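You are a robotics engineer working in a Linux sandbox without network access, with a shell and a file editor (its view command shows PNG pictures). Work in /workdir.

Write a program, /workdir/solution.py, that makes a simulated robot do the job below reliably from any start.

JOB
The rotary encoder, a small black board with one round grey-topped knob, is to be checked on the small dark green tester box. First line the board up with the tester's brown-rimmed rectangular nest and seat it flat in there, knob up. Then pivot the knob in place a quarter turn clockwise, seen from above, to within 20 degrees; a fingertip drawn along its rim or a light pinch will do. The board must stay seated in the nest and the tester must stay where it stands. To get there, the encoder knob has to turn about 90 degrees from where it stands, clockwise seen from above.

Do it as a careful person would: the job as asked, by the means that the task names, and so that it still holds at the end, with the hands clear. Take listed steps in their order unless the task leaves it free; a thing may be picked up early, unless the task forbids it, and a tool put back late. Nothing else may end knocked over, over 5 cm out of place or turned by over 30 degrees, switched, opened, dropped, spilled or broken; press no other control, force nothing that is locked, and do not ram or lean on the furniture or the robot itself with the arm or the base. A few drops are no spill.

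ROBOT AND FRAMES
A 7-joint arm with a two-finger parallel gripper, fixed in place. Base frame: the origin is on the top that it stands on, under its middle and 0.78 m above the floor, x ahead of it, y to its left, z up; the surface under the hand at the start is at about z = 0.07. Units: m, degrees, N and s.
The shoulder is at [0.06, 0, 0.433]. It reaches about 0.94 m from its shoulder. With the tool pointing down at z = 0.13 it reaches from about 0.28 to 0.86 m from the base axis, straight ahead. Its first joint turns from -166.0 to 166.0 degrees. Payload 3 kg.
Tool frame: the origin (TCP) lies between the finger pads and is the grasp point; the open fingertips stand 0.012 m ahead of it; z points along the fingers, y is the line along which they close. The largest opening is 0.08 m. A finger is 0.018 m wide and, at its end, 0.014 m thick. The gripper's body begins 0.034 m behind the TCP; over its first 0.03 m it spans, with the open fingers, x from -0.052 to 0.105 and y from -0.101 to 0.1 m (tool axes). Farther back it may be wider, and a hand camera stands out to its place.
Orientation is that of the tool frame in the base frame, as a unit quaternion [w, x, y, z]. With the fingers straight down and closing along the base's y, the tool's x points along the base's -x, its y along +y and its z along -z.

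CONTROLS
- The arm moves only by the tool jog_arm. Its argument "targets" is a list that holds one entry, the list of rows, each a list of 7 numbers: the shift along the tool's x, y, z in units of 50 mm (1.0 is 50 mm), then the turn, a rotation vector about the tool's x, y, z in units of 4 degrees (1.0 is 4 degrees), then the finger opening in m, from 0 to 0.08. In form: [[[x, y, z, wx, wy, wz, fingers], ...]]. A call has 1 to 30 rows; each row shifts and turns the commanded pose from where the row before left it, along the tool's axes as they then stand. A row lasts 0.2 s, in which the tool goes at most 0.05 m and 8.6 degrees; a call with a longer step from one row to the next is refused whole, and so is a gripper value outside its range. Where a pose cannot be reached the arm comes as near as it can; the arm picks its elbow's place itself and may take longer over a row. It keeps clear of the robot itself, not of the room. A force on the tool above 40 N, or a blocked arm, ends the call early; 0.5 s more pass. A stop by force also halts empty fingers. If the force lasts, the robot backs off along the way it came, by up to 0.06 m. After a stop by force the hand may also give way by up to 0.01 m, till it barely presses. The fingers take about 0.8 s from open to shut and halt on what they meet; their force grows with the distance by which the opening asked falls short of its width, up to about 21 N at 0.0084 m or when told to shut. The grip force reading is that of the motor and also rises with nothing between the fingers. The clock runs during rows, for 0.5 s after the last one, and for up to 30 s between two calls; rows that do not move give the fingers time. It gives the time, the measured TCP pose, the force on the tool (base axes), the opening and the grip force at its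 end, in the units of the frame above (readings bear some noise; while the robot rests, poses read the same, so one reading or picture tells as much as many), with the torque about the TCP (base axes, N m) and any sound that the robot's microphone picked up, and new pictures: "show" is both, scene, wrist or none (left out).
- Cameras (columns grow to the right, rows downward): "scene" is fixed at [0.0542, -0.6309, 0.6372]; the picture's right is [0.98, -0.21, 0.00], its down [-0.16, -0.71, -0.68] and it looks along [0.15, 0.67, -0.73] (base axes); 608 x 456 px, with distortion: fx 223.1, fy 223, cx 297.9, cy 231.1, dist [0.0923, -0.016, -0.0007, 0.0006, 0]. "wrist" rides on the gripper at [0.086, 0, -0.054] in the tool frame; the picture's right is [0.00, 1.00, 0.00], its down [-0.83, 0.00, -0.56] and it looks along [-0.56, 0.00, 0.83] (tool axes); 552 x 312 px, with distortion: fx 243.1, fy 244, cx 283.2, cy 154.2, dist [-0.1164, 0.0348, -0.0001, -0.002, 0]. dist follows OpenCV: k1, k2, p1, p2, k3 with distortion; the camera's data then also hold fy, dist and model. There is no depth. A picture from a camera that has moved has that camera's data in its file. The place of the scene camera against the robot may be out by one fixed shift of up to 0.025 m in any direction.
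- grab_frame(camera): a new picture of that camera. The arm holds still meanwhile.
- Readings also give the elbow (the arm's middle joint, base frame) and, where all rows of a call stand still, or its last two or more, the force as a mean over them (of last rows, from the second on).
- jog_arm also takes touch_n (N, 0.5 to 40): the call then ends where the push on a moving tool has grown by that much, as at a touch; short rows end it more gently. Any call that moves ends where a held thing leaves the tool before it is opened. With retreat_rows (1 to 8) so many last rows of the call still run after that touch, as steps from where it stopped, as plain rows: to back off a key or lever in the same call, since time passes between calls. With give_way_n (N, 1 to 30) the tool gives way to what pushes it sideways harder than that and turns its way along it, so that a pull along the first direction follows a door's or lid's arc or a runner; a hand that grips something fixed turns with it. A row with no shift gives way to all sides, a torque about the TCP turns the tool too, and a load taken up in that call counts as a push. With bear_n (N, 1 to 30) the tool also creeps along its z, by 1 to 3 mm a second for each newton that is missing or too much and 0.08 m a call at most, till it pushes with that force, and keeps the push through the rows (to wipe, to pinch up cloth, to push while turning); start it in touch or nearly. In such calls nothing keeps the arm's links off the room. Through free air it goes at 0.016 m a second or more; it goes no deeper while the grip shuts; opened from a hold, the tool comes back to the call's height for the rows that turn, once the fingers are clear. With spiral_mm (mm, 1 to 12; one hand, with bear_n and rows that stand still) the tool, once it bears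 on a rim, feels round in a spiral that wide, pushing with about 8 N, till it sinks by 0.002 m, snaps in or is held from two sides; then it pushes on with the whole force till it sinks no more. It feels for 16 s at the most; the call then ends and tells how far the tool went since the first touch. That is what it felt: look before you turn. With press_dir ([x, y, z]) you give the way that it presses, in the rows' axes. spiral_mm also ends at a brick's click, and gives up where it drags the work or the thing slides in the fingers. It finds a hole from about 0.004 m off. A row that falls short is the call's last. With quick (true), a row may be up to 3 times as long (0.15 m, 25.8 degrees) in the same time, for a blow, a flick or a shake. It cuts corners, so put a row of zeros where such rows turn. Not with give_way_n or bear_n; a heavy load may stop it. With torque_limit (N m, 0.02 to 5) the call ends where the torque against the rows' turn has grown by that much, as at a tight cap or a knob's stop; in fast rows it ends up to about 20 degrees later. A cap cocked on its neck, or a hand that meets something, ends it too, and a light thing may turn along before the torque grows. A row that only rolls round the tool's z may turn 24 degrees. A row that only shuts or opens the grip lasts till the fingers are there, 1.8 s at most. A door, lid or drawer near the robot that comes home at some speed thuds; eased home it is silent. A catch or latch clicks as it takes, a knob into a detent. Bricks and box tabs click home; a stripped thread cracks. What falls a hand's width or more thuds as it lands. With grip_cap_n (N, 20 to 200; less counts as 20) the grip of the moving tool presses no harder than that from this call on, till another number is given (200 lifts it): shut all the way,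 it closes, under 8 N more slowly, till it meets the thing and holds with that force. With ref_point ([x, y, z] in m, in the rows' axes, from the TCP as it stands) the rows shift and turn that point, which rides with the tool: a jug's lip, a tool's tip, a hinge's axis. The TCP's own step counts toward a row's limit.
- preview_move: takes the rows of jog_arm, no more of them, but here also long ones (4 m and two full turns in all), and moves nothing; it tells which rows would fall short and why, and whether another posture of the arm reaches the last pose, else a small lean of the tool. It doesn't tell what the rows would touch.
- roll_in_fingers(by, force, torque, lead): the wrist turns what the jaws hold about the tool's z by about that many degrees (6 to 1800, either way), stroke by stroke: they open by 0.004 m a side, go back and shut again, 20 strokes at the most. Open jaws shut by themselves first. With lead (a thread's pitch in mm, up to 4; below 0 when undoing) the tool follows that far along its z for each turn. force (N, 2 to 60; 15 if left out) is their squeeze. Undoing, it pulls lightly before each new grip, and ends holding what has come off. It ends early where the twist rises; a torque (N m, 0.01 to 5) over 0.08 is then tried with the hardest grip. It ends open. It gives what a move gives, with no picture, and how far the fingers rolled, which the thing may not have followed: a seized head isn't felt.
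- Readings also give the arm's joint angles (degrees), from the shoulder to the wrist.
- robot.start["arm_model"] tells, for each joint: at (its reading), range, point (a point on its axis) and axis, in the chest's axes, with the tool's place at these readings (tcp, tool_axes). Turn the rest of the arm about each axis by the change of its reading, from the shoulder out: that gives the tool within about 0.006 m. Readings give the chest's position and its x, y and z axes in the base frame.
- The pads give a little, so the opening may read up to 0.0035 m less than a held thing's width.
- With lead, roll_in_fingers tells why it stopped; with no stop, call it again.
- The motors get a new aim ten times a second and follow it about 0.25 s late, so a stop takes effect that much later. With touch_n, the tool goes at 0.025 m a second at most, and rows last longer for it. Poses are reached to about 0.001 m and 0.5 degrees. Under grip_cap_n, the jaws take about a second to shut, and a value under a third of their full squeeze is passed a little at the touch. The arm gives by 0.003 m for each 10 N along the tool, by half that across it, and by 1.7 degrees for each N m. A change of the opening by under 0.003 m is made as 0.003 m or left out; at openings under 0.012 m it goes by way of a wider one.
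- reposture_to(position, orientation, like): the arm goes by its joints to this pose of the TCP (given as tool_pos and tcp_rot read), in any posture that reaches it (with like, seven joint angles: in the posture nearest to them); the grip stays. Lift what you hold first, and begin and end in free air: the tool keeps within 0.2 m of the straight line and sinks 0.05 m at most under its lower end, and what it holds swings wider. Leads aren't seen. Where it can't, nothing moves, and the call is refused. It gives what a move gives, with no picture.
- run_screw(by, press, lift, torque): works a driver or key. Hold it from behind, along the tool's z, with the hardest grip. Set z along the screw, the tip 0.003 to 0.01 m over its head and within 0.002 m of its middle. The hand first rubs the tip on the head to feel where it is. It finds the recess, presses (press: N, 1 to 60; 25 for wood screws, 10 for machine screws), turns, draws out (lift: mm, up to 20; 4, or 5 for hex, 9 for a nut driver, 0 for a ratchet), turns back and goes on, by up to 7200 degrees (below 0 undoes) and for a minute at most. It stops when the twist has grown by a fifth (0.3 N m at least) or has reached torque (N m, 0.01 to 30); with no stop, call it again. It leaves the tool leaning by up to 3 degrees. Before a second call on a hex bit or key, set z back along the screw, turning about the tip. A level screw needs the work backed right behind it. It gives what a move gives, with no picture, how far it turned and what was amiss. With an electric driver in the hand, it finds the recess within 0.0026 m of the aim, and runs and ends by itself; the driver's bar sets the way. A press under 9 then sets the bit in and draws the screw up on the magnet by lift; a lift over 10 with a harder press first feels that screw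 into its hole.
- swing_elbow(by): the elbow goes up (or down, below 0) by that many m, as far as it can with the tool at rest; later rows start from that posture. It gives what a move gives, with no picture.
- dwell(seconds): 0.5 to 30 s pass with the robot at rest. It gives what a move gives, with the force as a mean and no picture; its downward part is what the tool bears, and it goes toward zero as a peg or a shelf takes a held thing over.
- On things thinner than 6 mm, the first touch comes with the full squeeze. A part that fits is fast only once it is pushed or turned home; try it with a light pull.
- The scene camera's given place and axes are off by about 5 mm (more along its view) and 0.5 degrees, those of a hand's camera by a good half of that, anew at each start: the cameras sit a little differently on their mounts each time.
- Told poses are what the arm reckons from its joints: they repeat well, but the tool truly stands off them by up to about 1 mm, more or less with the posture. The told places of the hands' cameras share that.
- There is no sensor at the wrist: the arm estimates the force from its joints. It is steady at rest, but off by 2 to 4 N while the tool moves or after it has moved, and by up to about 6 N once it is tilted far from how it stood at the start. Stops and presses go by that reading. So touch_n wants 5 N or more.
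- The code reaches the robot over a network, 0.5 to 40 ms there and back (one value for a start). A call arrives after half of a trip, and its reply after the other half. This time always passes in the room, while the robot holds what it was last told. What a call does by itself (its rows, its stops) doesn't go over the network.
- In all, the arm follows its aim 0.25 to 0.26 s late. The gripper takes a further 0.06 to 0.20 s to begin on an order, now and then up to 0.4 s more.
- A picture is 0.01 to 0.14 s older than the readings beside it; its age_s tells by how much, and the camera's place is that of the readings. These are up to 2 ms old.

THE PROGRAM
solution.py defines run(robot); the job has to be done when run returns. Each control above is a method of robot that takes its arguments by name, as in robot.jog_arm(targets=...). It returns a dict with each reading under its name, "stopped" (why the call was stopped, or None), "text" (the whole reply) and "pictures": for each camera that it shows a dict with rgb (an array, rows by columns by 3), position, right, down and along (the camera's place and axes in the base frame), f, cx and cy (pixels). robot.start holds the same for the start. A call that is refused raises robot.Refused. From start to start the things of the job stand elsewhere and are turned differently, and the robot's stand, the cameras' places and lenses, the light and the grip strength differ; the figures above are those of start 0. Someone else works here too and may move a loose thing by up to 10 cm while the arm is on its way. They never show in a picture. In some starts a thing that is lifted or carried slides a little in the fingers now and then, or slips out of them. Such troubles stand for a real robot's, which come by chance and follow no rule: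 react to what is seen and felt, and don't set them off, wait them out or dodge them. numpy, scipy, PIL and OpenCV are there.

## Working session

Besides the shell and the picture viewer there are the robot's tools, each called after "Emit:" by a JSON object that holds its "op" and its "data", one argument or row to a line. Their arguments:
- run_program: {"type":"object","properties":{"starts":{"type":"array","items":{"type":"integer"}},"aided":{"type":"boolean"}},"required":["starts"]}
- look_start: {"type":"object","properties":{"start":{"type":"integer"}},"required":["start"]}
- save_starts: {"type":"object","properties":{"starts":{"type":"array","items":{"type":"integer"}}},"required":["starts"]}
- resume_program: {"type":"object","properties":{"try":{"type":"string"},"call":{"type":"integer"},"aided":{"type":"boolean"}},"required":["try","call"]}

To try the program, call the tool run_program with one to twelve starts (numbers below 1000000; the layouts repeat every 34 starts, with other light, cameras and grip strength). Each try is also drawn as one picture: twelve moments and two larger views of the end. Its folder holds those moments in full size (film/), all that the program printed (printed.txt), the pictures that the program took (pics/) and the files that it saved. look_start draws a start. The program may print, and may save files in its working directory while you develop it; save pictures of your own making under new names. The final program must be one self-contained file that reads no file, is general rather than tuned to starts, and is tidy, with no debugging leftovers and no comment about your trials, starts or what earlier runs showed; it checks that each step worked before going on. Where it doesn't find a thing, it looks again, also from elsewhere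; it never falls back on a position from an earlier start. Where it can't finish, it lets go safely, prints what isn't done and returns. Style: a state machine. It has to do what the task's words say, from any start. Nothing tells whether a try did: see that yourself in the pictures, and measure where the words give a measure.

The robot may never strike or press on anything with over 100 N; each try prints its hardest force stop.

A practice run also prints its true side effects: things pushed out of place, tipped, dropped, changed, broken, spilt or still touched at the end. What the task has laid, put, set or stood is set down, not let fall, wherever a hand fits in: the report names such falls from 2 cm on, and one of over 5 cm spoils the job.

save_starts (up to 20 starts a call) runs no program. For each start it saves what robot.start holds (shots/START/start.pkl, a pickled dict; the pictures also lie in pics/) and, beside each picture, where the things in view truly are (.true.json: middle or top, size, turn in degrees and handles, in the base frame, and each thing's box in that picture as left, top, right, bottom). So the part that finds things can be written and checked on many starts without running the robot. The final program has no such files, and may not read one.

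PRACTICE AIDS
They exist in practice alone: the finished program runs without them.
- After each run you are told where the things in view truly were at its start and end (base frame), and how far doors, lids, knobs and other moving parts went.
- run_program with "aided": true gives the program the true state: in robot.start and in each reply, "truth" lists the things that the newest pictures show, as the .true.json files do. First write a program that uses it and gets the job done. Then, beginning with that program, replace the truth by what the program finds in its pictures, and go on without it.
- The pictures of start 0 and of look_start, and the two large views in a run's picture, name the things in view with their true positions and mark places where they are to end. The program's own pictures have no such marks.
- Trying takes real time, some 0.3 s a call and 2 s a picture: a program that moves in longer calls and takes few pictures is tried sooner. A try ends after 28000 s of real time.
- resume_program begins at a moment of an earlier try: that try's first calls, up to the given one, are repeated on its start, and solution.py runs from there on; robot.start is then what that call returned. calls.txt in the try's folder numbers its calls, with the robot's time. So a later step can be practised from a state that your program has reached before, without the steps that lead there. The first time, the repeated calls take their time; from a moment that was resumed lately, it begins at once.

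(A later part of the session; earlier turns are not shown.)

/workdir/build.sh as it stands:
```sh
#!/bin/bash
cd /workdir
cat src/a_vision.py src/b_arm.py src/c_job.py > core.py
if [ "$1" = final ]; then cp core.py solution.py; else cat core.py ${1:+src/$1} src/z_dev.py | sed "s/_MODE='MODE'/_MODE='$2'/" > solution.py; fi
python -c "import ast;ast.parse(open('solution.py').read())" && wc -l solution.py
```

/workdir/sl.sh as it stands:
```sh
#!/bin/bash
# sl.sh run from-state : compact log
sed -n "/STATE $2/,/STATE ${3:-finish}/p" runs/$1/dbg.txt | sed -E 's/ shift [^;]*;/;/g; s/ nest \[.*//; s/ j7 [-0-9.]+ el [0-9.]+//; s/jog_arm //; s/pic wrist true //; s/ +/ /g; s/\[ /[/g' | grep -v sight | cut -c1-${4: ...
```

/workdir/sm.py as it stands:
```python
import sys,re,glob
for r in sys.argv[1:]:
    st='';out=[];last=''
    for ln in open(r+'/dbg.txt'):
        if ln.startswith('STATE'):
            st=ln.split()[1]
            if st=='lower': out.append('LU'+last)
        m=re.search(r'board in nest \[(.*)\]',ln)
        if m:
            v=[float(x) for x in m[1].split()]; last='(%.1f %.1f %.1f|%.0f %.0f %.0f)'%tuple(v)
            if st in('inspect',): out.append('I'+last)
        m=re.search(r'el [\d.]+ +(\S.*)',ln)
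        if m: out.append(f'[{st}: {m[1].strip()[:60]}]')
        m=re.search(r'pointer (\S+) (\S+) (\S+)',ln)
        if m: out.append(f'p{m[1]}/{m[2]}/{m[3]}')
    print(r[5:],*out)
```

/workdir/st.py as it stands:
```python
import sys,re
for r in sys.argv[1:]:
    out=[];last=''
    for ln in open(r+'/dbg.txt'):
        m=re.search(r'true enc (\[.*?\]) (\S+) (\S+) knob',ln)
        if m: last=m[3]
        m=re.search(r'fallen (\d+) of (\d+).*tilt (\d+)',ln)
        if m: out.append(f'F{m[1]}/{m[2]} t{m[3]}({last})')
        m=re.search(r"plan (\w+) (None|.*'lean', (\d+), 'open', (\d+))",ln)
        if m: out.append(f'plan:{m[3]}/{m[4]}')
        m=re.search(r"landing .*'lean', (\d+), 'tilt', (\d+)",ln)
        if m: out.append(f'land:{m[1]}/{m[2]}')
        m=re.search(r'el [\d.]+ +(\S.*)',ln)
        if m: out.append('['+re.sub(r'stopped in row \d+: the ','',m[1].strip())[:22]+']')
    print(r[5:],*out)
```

Emit:
{"op": "run_program", "data": {
  "starts": [8,10,11,13,15,16],
  "aided": true
}}

```text
start 8: the program ran to its end; ended at 200 s after 120 calls; force stops 0; side effects: none; picture: runs/017_start8/film.png
truly, at the start (base frame, m): rotary encoder middle [0.244, -0.699, 0.077], turned 165.0 degrees; encoder nest top [0.345, -0.599, 0.09], turned -45.0 degrees; encoder knob middle [0.245, -0.696, 0.093], turned to 0.0 degrees (shut 0.0, open 360.0); capacitor middle [0.523, -0.112, 0.437], turned -45.0 degrees; controller board middle [0.527, -0.088, 0.297], turned -52.0 degrees; chargers drawer middle [0.524, -0.06, 0.37], slid to 0.0 (shut 0.0, open 0.115); controllers drawer middle [0.524, -0.06, 0.304], slid to 0.0 (shut 0.0, open 0.115); capacitors drawer middle [0.524, -0.06, 0.435], slid to 0.0 (shut 0.0, open 0.115);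 display module middle [0.578, -0.148, 0.293], turned -46.0 degrees; small prototyping board middle [0.583, -0.144, 0.423], turned -41.0 degrees; positioning drawer middle [0.614, -0.149, 0.37], slid to 0.0 (shut 0.0, open 0.115); displays drawer middle [0.614, -0.149, 0.304], slid to 0.0 (shut 0.0, open 0.115); display module middle [0.616, -0.186, 0.293], turned -42.0 degrees; blank boards drawer middle [0.614, -0.149, 0.435], slid to -0.0 (shut 0.0, open 0.115); small prototyping board middle [0.619, -0.181, 0.423], turned -37.0 degrees; grey fan rotor middle [0.571, -0.185, 0.17], turned to -0.0 degrees (shut 0.0, open 360.0)
truly, at the end (base frame, m): rotary encoder middle [0.344, -0.598, 0.097], turned -44.0 degrees; encoder nest top [0.344, -0.599, 0.09], turned -45.0 degrees; encoder knob middle [0.342, -0.6, 0.113], turned to 90.0 degrees (shut 0.0, open 360.0); encoder tester switch middle [0.372, -0.641, 0.094], turned to 12.0 degrees (shut -12.0, open 12.0); encoder tester middle [0.36, -0.614, 0.083], turned -45.0 degrees; probe lead middle [0.543, -0.625, 0.077]; probe lead middle [0.612, -0.597, 0.08]; meter dial middle [0.63, -0.502, 0.11], turned to -60.0 degrees (shut -60.0, open 60.0); reflow hot plate middle [0.54, -0.372, 0.104], turned -45.0 degrees; multimeter middle [0.634, -0.498, 0.093], turned -45.0 degrees; parts scale middle [0.25, -0.293, 0.08], turned -45.0 degrees; test probe middle [0.707, -0.686, 0.077], turned -45.0 degrees; test probe middle [0.743, -0.65, 0.077], turned -45.0 degrees; power resistor middle [0.758, -0.599, 0.077], turned -45.0 degrees
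truly, parts that move: encoder knob turns from 0 (shut) to 360 (open) degrees: 0 at the start, -3.3 to 90.1 on the way, 90 at the end; chargers drawer slides from 0 (shut) to 115 (open) mm: 0 at the start, 0 to 0 on the way, 0 at the end; controllers drawer slides from 0 (shut) to 115 (open) mm: 0 at the start, 0 to 0 on the way, 0 at the end; capacitors drawer slides from 0 (shut) to 115 (open) mm: 0 at the start, 0 to 0 on the way, -0 at the end; positioning drawer slides from 0 (shut) to 115 (open) mm: 0 at the start, 0 to 0 on the way, 0 at the end; displays drawer slides from 0 (shut) to 115 (open) mm: 0 at the start, 0 to 0 on the way, 0 at the end; blank boards drawer slides from 0 (shut) to 115 (open) mm: -0 at the start, -0 to -0 on the way, -0 at the end; grey fan rotor turns from 0 (shut) to 360 (open) degrees: -0 at the start, -0 to -0 on the way, -0 at the end
The board is seated and the knob is turned by 92 degrees clockwise.
grasp find_again grasp carry find_again look_over_tester pick_up put_down find_again look_round pick_up put_down find_again grasp carry line_up lower inspect turn inspect finish

start 10: the program ran to its end; ended at 201 s after 126 calls; force stops 0; side effects: none; picture: runs/017_start10/film.png
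truly, at the start (base frame, m): rotary encoder middle [0.111, -0.627, 0.077], turned -36.0 degrees; encoder nest top [0.357, -0.659, 0.09], turned -45.0 degrees; encoder knob middle [0.109, -0.629, 0.093], turned to 0.0 degrees (shut 0.0, open 360.0)
truly, at the end (base frame, m): rotary encoder middle [0.357, -0.659, 0.097], turned -46.0 degrees; encoder nest top [0.357, -0.659, 0.09], turned -45.0 degrees; encoder knob middle [0.354, -0.661, 0.113], turned to 90.2 degrees (shut 0.0, open 360.0); encoder tester switch middle [0.385, -0.702, 0.094], turned to 12.0 degrees (shut -12.0, open 12.0); encoder tester middle [0.372, -0.674, 0.083], turned -45.0 degrees; probe lead middle [0.543, -0.625, 0.077]; probe lead middle [0.612, -0.597, 0.08]; hot plate switch middle [0.456, -0.397, 0.097], turned to -12.0 degrees (shut -12.0, open 12.0); multimeter middle [0.634, -0.498, 0.093], turned -45.0 degrees; test probe middle [0.707, -0.686, 0.077], turned -45.0 degrees; parts scale middle [0.262, -0.353, 0.08], turned -45.0 degrees; reflow hot plate middle [0.54, -0.372, 0.104], turned -45.0 degrees; test probe middle [0.743, -0.65, 0.077], turned -45.0 degrees; power resistor middle [0.758, -0.599, 0.077], turned -45.0 degrees
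truly, parts that move: encoder knob turns from 0 (shut) to 360 (open) degrees: 0 at the start, 0 to 90.2 on the way, 90.2 at the end; encoder tester switch turns from -12 (shut) to 12 (open) degrees: 12 at the start, 12 to 12 on the way, 12 at the end; hot plate switch turns from -12 (shut) to 12 (open) degrees: -12 at the start, -12 to -12 on the way, -12 at the end; meter dial turns from -60 (shut) to 60 (open) degrees: -60 at the start, -60 to -60 on the way, -60 at the end; tare button slides from 0 (shut) to 2 (open) mm: -0 at the start, -0 to -0 on the way, -0 at the end
The board is seated and the knob is turned by 91 degrees clockwise.
grasp find_again grasp carry find_again look_round pick_up put_down find_again look_round pick_up put_down find_again grasp carry line_up lower inspect turn inspect finish

start 11: the program ran to its end; ended at 209 s after 130 calls; force stops 0; side effects: none; picture: runs/017_start11/film.png
truly, at the start (base frame, m): rotary encoder middle [0.105, -0.642, 0.077], turned 39.0 degrees; encoder nest top [0.323, -0.693, 0.09], turned -45.0 degrees; encoder knob middle [0.107, -0.644, 0.093], turned to 0.0 degrees (shut 0.0, open 360.0); hot plate switch middle [0.456, -0.397, 0.097], turned to -12.0 degrees (shut -12.0, open 12.0); parts scale middle [0.229, -0.387, 0.08], turned -45.0 degrees; tare button middle [0.219, -0.435, 0.089], slid to -0.0 (shut 0.0, open 0.002); reflow hot plate middle [0.54, -0.372, 0.104], turned -45.0 degrees; display module middle [0.616, -0.186, 0.293], turned -42.0 degrees; controller board middle [0.527, -0.088, 0.297], turned -52.0 degrees; controller board middle [0.491, -0.058, 0.297], turned -49.0 degrees; grey fan rotor middle [0.571, -0.185, 0.17], turned to -0.0 degrees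 (shut 0.0, open 360.0); positioning drawer middle [0.614, -0.149, 0.37], slid to 0.0 (shut 0.0, open 0.115); displays drawer middle [0.614, -0.149, 0.304], slid to 0.0 (shut 0.0, open 0.115); relay module middle [0.669, -0.237, 0.365], turned -48.0 degrees; controllers drawer middle [0.524, -0.06, 0.304], slid to 0.0 (shut 0.0, open 0.115); pasted circuit board middle [0.467, -0.184, 0.072], turned -45.0 degrees
truly, at the end (base frame, m): rotary encoder middle [0.324, -0.692, 0.097], turned -44.0 degrees; encoder nest top [0.323, -0.693, 0.09], turned -45.0 degrees; encoder knob middle [0.322, -0.694, 0.113], turned to 89.7 degrees (shut 0.0, open 360.0); encoder tester switch middle [0.351, -0.736, 0.094], turned to 12.0 degrees (shut -12.0, open 12.0); encoder tester middle [0.338, -0.708, 0.083], turned -45.0 degrees; probe lead middle [0.543, -0.625, 0.077]; tare button middle [0.219, -0.435, 0.089], slid to -0.0 (shut 0.0, open 0.002); probe lead middle [0.612, -0.597, 0.08]; parts scale middle [0.229, -0.387, 0.08], turned -45.0 degrees; meter dial middle [0.63, -0.502, 0.11], turned to -60.0 degrees (shut -60.0, open 60.0); multimeter middle [0.634, -0.498, 0.093], turned -45.0 degrees; test probe middle [0.707, -0.686, 0.077], turned -45.0 degrees; reflow hot plate middle [0.54, -0.372, 0.104], turned -45.0 degrees; test probe middle [0.743, -0.65, 0.077], turned -45.0 degrees
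truly, parts that move: encoder knob turns from 0 (shut) to 360 (open) degrees: 0 at the start, 0 to 89.7 on the way, 89.7 at the end; hot plate switch turns from -12 (shut) to 12 (open) degrees: -12 at the start, -12 to -12 on the way, -12 at the end; tare button slides from 0 (shut) to 2 (open) mm: -0 at the start, -0 to -0 on the way, -0 at the end; grey fan rotor turns from 0 (shut) to 360 (open) degrees: -0 at the start, -0 to -0 on the way, -0 at the end; positioning drawer slides from 0 (shut) to 115 (open) mm: 0 at the start, 0 to 0 on the way, 0 at the end; displays drawer slides from 0 (shut) to 115 (open) mm: 0 at the start, 0 to 0 on the way, 0 at the end; controllers drawer slides from 0 (shut) to 115 (open) mm: 0 at the start, 0 to 0 on the way, 0 at the end; relays drawer slides from 0 (shut) to 115 (open) mm: 0 at the start, 0 to 0 on the way, 0 at the end
The board is seated and the knob is turned by 88 degrees clockwise.
grasp carry find_again look_over_tester look_round pick_up put_down find_again look_round pick_up put_down find_again grasp carry line_up lower inspect turn inspect finish

start 13: the program ran to its end; ended at 192 s after 127 calls; force stops 0; side effects: none; picture: runs/017_start13/film.png
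truly, at the start (base frame, m): rotary encoder middle [0.285, -0.573, 0.077], turned -67.0 degrees; encoder nest top [0.352, -0.593, 0.09], turned -45.0 degrees; encoder knob middle [0.282, -0.574, 0.093], turned to 0.0 degrees (shut 0.0, open 360.0); tare button middle [0.248, -0.336, 0.089], slid to -0.0 (shut 0.0, open 0.002); parts scale middle [0.258, -0.287, 0.08], turned -45.0 degrees; hot plate switch middle [0.456, -0.326, 0.097], turned to -12.0 degrees (shut -12.0, open 12.0); reflow hot plate middle [0.54, -0.302, 0.104], turned -45.0 degrees; display module middle [0.578, -0.077, 0.293], turned -46.0 degrees; encoder tester middle [0.367, -0.609, 0.083], turned -45.0 degrees; controller board middle [0.527, -0.017, 0.297], turned -52.0 degrees; encoder tester switch middle [0.38, -0.636, 0.094], turned to 12.0 degrees (shut -12.0, open 12.0); grey fan rotor middle [0.571, -0.114, 0.17], turned to -0.0 degrees (shut 0.0, open 360.0); blank boards drawer middle [0.614, -0.079, 0.435], slid to -0.0 (shut 0.0, open 0.115); displays drawer middle [0.614, -0.079, 0.304], slid to 0.0 (shut 0.0, open 0.115); relay module middle [0.706, -0.203, 0.365], turned -51.0 degrees; meter dial middle [0.629, -0.431, 0.11], turned to -60.0 degrees (shut -60.0, open 60.0)
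truly, at the end (base frame, m): rotary encoder middle [0.352, -0.593, 0.097], turned -46.0 degrees; encoder nest top [0.352, -0.593, 0.09], turned -45.0 degrees; encoder knob middle [0.349, -0.595, 0.113], turned to 87.6 degrees (shut 0.0, open 360.0); encoder tester switch middle [0.38, -0.636, 0.094], turned to 12.0 degrees (shut -12.0, open 12.0); encoder tester middle [0.367, -0.609, 0.083], turned -45.0 degrees; probe lead middle [0.543, -0.554, 0.077]; probe lead middle [0.612, -0.527, 0.08]; hot plate switch middle [0.456, -0.326, 0.097], turned to -12.0 degrees (shut -12.0, open 12.0); tare button middle [0.248, -0.336, 0.089], slid to -0.0 (shut 0.0, open 0.002); multimeter middle [0.634, -0.427, 0.093], turned -45.0 degrees; parts scale middle [0.258, -0.287, 0.08], turned -45.0 degrees; test probe middle [0.707, -0.615, 0.077], turned -45.0 degrees; reflow hot plate middle [0.54, -0.302, 0.104], turned -45.0 degrees; test probe middle [0.743, -0.58, 0.077], turned -45.0 degrees; power resistor middle [0.758, -0.529, 0.077], turned -45.0 degrees
truly, parts that move: encoder knob turns from 0 (shut) to 360 (open) degrees: 0 at the start, -5 to 87.6 on the way, 87.6 at the end; tare button slides from 0 (shut) to 2 (open) mm: -0 at the start, -0 to -0 on the way, -0 at the end; hot plate switch turns from -12 (shut) to 12 (open) degrees: -12 at the start, -12 to -12 on the way, -12 at the end; encoder tester switch turns from -12 (shut) to 12 (open) degrees: 12 at the start, 12 to 12 on the way, 12 at the end; grey fan rotor turns from 0 (shut) to 360 (open) degrees: -0 at the start, -0 to -0 on the way, -0 at the end; blank boards drawer slides from 0 (shut) to 115 (open) mm: -0 at the start, -0 to -0 on the way, -0 at the end; displays drawer slides from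 0 (shut) to 115 (open) mm: 0 at the start, 0 to 0 on the way, 0 at the end; meter dial turns from -60 (shut) to 60 (open) degrees: -60 at the start, -60 to -60 on the way, -60 at the end
The board is seated and the knob is turned by 89 degrees clockwise.
grasp find_again grasp carry find_again look_round pick_up put_down find_again look_round pick_up put_down find_again grasp carry line_up lower inspect turn inspect finish

start 15: the program ran to its end; ended at 143 s after 99 calls; force stops 0; side effects: none; picture: runs/017_start15/film.png
truly, at the start (base frame, m): rotary encoder middle [0.156, -0.5, 0.077], turned 18.0 degrees; encoder nest top [0.325, -0.508, 0.09], turned -45.0 degrees; encoder knob middle [0.156, -0.503, 0.093], turned to 0.0 degrees (shut 0.0, open 360.0); tare button middle [0.221, -0.251, 0.089], slid to -0.0 (shut 0.0, open 0.002); parts scale middle [0.231, -0.202, 0.08], turned -45.0 degrees; encoder tester middle [0.34, -0.524, 0.083], turned -45.0 degrees
truly, at the end (base frame, m): rotary encoder middle [0.325, -0.507, 0.097], turned -44.0 degrees; encoder nest top [0.325, -0.508, 0.09], turned -45.0 degrees; encoder knob middle [0.322, -0.509, 0.113], turned to 93.1 degrees (shut 0.0, open 360.0); encoder tester switch middle [0.353, -0.551, 0.094], turned to 12.0 degrees (shut -12.0, open 12.0); encoder tester middle [0.34, -0.524, 0.083], turned -45.0 degrees; probe lead middle [0.543, -0.554, 0.077]; hot plate switch middle [0.456, -0.326, 0.097], turned to -12.0 degrees (shut -12.0, open 12.0); probe lead middle [0.612, -0.527, 0.08]; reflow hot plate middle [0.54, -0.302, 0.104], turned -45.0 degrees; meter dial middle [0.629, -0.431, 0.11], turned to -60.0 degrees (shut -60.0, open 60.0); multimeter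 middle [0.634, -0.427, 0.093], turned -45.0 degrees; test probe middle [0.707, -0.615, 0.077], turned -45.0 degrees; test probe middle [0.743, -0.58, 0.077], turned -45.0 degrees
truly, parts that move: encoder knob turns from 0 (shut) to 360 (open) degrees: 0 at the start, 0 to 93.1 on the way, 93.1 at the end; tare button slides from 0 (shut) to 2 (open) mm: -0 at the start, -0 to -0 on the way, -0 at the end; encoder tester switch turns from -12 (shut) to 12 (open) degrees: 12 at the start, 12 to 12 on the way, 12 at the end; hot plate switch turns from -12 (shut) to 12 (open) degrees: -12 at the start, -12 to -12 on the way, -12 at the end; meter dial turns from -60 (shut) to 60 (open) degrees: -60 at the start, -60 to -60 on the way, -60 at the end
The board is seated and the knob is turned by 90 degrees clockwise.
grasp carry find_again look_over_tester grasp find_again grasp carry line_up find_again grasp carry line_up lower inspect turn inspect finish

start 16: the program ran to its end; ended at 161 s after 110 calls; force stops 0; side effects: none; picture: runs/017_start16/film.png
truly, at the start (base frame, m): rotary encoder middle [0.305, -0.527, 0.077], turned -92.0 degrees; encoder nest top [0.395, -0.549, 0.09], turned -45.0 degrees; encoder knob middle [0.302, -0.527, 0.093], turned to 0.0 degrees (shut 0.0, open 360.0); tare button middle [0.292, -0.292, 0.089], slid to -0.0 (shut 0.0, open 0.002); hot plate switch middle [0.491, -0.291, 0.097], turned to -12.0 degrees (shut -12.0, open 12.0); parts scale middle [0.301, -0.243, 0.08], turned -45.0 degrees; encoder tester middle [0.411, -0.565, 0.083], turned -45.0 degrees; encoder tester switch middle [0.423, -0.592, 0.094], turned to 12.0 degrees (shut -12.0, open 12.0); reflow hot plate middle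 [0.575, -0.266, 0.104], turned -45.0 degrees; probe lead middle [0.579, -0.519, 0.077]; meter dial middle [0.665, -0.396, 0.11], turned to -60.0 degrees (shut -60.0, open 60.0); probe lead middle [0.647, -0.491, 0.08]; multimeter middle [0.669, -0.391, 0.093], turned -45.0 degrees; relay module middle [0.704, -0.131, 0.365], turned -48.0 degrees; display module middle [0.613, -0.042, 0.293], turned -46.0 degrees
truly, at the end (base frame, m): rotary encoder middle [0.395, -0.548, 0.097], turned -44.0 degrees; encoder nest top [0.395, -0.549, 0.09], turned -45.0 degrees; encoder knob middle [0.393, -0.55, 0.113], turned to 85.7 degrees (shut 0.0, open 360.0); encoder tester switch middle [0.423, -0.592, 0.094], turned to 12.0 degrees (shut -12.0, open 12.0); encoder tester middle [0.411, -0.565, 0.083], turned -45.0 degrees; probe lead middle [0.579, -0.519, 0.077]; probe lead middle [0.647, -0.491, 0.08]; meter dial middle [0.665, -0.396, 0.11], turned to -60.0 degrees (shut -60.0, open 60.0); multimeter middle [0.669, -0.391, 0.093], turned -45.0 degrees; test probe middle [0.743, -0.58, 0.077], turned -45.0 degrees; reflow hot plate middle [0.575, -0.266, 0.104], turned -45.0 degrees; parts scale middle [0.301, -0.243, 0.08], turned -45.0 degrees; test probe middle [0.778, -0.544, 0.077], turned -45.0 degrees; power resistor middle [0.794, -0.493, 0.077], turned -45.0 degrees
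truly, parts that move: encoder knob turns from 0 (shut) to 360 (open) degrees: 0 at the start, 0 to 85.7 on the way, 85.7 at the end; tare button slides from 0 (shut) to 2 (open) mm: -0 at the start, -0 to -0 on the way, -0 at the end; hot plate switch turns from -12 (shut) to 12 (open) degrees: -12 at the start, -12 to -12 on the way, -12 at the end; encoder tester switch turns from -12 (shut) to 12 (open) degrees: 12 at the start, 12 to 12 on the way, 12 at the end; meter dial turns from -60 (shut) to 60 (open) degrees: -60 at the start, -60 to -60 on the way, -60 at the end
The board is seated and the knob is turned by 92 degrees clockwise.
grasp find_again pick_up put_down find_again grasp carry find_again look_over_tester pick_up put_down find_again grasp carry line_up lower inspect turn inspect finish
```

```bash
cd /workdir && python st.py runs/017_*; python sm.py runs/017_* | cut -c1-260; grep -E "pointer|STATE" runs/017_start16/dbg.txt | tr '\n' ' '; ./sl.sh 017_start16 grasp pick_up 150 | head -30
```

```text
017_start10 F184/220 t98(95) plan:18/45 land:50/30 F302/354 t33(35) plan:30/45 land:3/0
017_start11 F69/97 t8(95) F272/336 t95(95) plan:27/45 land:29/98 F285/358 t96(95) plan:42/45 land:30/24
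017_start13 F347/411 t119(119) plan:42/45 land:21/98 F329/390 t95(95) plan:42/45 land:30/23
017_start15 [held thing left the to] F0/10 t128(0) [held thing left the to]
017_start16 plan:0/45 land:0/0 F277/336 t94(95) plan:45/45 land:31/19 [force on the tool chan]
017_start8 F205/317 t96(95) plan:24/45 land:26/98 F335/392 t96(95) plan:42/45 land:31/23 [click]
017_start10 p274.0/41.9/3.9 LU(0.2 -0.3 7.1|-0 -0 0) I(0.3 0.1 -0.1|0 0 -0) p274.0/44.2/4.5 I(0.3 -0.0 -0.1|0 -0 -1) p183.0/44.8/1.4
017_start11 p274.0/40.2/2.3 LU(0.3 0.3 6.9|-0 -0 0) I(0.2 1.2 0.1|1 0 0) p271.0/55.2/4.0 I(0.6 1.4 -0.0|0 -0 1) p186.0/48.7/1.5
017_start13 p275.0/29.1/5.0 LU(0.2 0.8 6.6|0 0 -0) I(-0.0 -0.2 -0.1|0 0 0) pNone/13.6/5.9 I(-0.6 0.6 -0.3|0 0 0) p278.0/65.2/5.0 I(0.1 0.3 0.3|0 -0 -1) p186.0/43.5/1.6
017_start15 p274.0/59.9/2.6 [carry: stopped in row 5: the held thing left the tool; the commande] [carry: stopped in row 5: the held thing left the tool; the commande] LU(-0.3 0.7 7.5|-0 -0 -0) I(-1.0 1.7 0.4|-0 0 -1) p275.0/109.0/3.0 I(-0.1 1.1 -0.7|0 0 -1) p
017_start16 p279.0/23.2/5.0 [put_down: stopped in row 9: the force on the tool changed by as much a] LU(-0.2 -0.2 7.7|0 0 0) I(-0.2 0.8 -0.7|0 0 0) p270.0/124.4/4.8 I(-0.5 0.9 -0.4|0 -0 1) p187.0/72.2/3.7
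017_start8 p276.0/55.8/2.6 [put_down: click] LU(0.3 -0.2 7.7|-0 -0 -0) I(0.1 -0.5 -0.7|1 0 -0) pNone/10.7/5.7 I(-0.6 0.7 -0.4|0 0 -1) p277.0/65.4/4.1 I(-0.9 0.7 0.1|0 0 1) p184.0/63.2/4.0
STATE find_tester STATE calibrate STATE find_encoder STATE grasp     pointer 279.0 23.2 5.0 STATE find_again STATE pick_up STATE put_down STATE find_again STATE grasp STATE carry STATE find_again STATE look_over_tester STATE pick_up STATE put_down STATE find_again STATE grasp STATE carry STATE line_up STATE lower STATE inspect     pointer 270.0 124.4 4.8 STATE turn STATE inspect     pointer 187.0 72.2 3.7 STATE finish STATE grasp
 #20 t 34.8 p [302.1 -527. 148.7] F [2.6, -1.2, 0.3] w 0.045 0.1 
 #21 enc [0.305, -0.527, 0.077] -92.0 0 knob [0.302, -0.527, 0.093] 0.0
 fit E like 0.91 at [301.37 -526.56 70.01] yaw -92.0 tilt 0.0;
 pointer 279.0 23.2 5.0
 #22 t 36.2 p [302.6 -525.8 122.6] F [1.8, -0.6, -0.8] w 0.045 0.0 
 #23 enc [0.363, -0.608, 0.077] -122.0 0 knob [0.361, -0.606, 0.093] 0.0
 fit E like -0.01 at [304.46 -526.88 70.01] yaw -96.1 tilt 0.0;
STATE find_again
 #24 t 37.6 p [302.2 -525.8 160.1] F [1.6, -1.6, -0.5] w 0.045 0.2 
 #25 t 38.7 p [302.2 -525.8 160. ] F [1.7, -1.6, -0.2] w 0.08 0.1 
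 #26 t 39.6 p [302.9 -526.5 184.9] F [2.6, -0.4, -1.8] w 0.08 0.1 
 #27 t 40.7 p [283. -524.9 184.6] F [3.2, 0.4, -1.9] w 0.08 0.0 
 #28 enc [0.363, -0.608, 0.077] -122.0 0 knob [0.361, -0.606, 0.093] 0.0
 fit E like 0.93 at [359.29 -606.05 70.02] yaw -122.0 tilt 0.0;
 fit E like 0.72 at [359.16 -606.27 70.01] yaw 58.6 tilt 0.0;
 fit E like 0.74 at [359.28 -606.29 70.01] yaw 102.3 tilt 0.0;
 fit E like 0.73 at [359.34 -606.19 70.01] yaw 5.0 tilt 0.0;
STATE pick_up
STATE grasp
 #43 t 66.9 p [275.5 -465.1 148.2] F [0.8, -0.3, -0.3] w 0.0445 0.0 
 #44 enc [0.279, -0.465, 0.077] -87.0 0 knob [0.275, -0.465, 0.093] 0.0
 fit E like 0.90 at [274.59 -464.89 70.01] yaw -87.9 tilt 0.0;
 #45 t 68.3 p [275.4 -464.8 122.6] F [1.7, -0.1, -1.6] w 0.0445 0.0 
 #46 enc [0.279, -0.465, 0.077] -87.0 0 knob [0.275, -0.465, 0.093] 0.0
 fit E like 0.89 at [274.45 -465.14 70.02] yaw -87.4 tilt 0.0;
 #47 t 69.9 p [276. -465.7 98.5] F [1.2, -0.1, 0.0] w 0.0445 0.0 
 #48 enc [0.279, -0.465, 0.077] -87.0 0 knob [0.275, -0.465, 0.093] 0.0
 fit E like 0.89 at [274.09 -465.25 69.99] yaw -87.6 tilt 0.0;
 #49 t 70.7 p [274.7 -465.6 98.5] F [1.4, 0.2, 0.0] w 0.0445 0.1 
```

View /workdir/runs/017_start8/film.png

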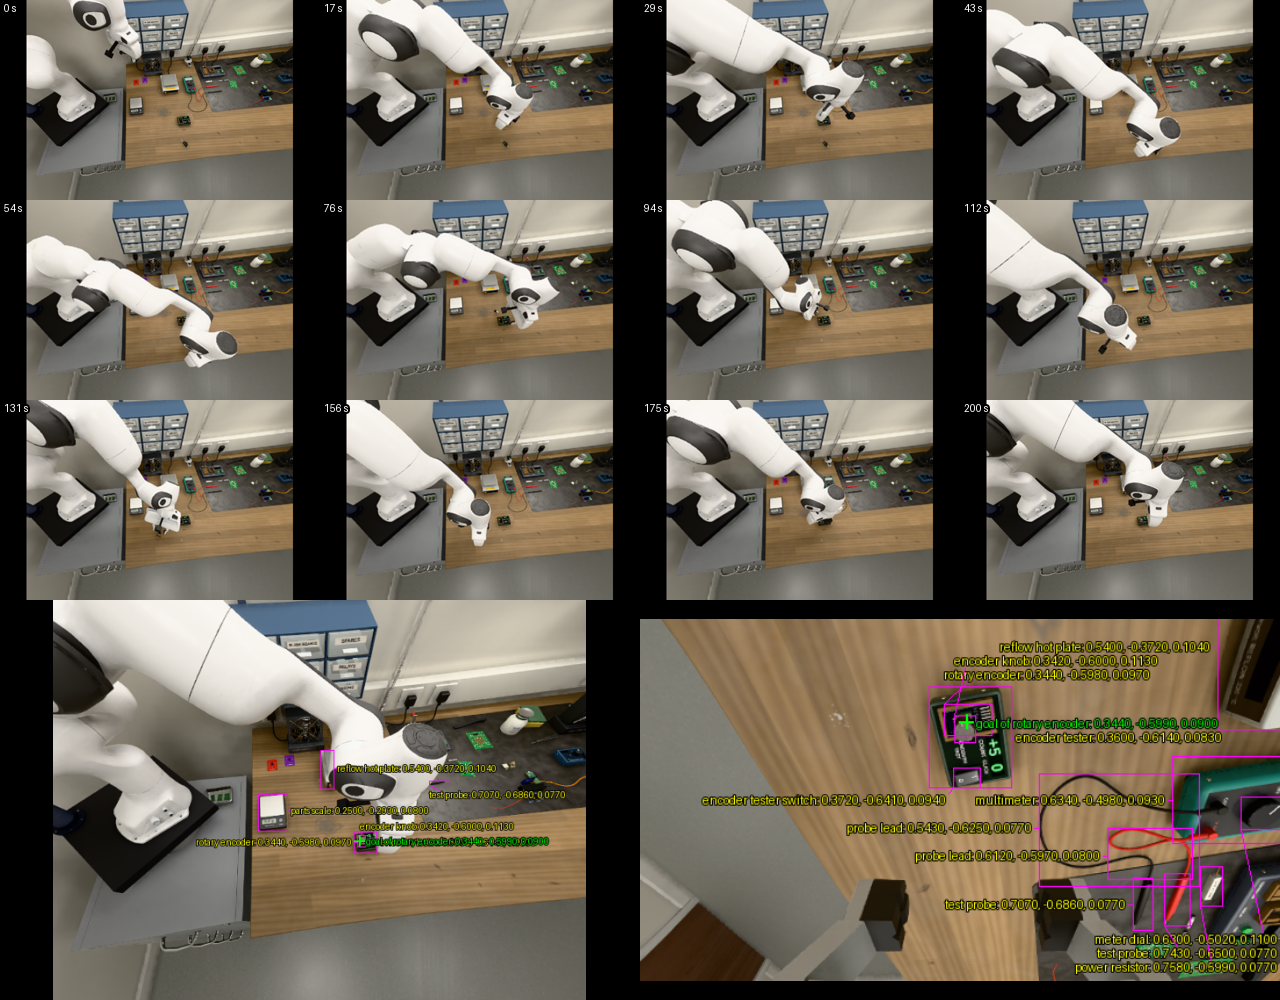

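```bash
cd /workdir && cp -r src old/src_v5 && ./build.sh
```

```text
1406 solution.py
```

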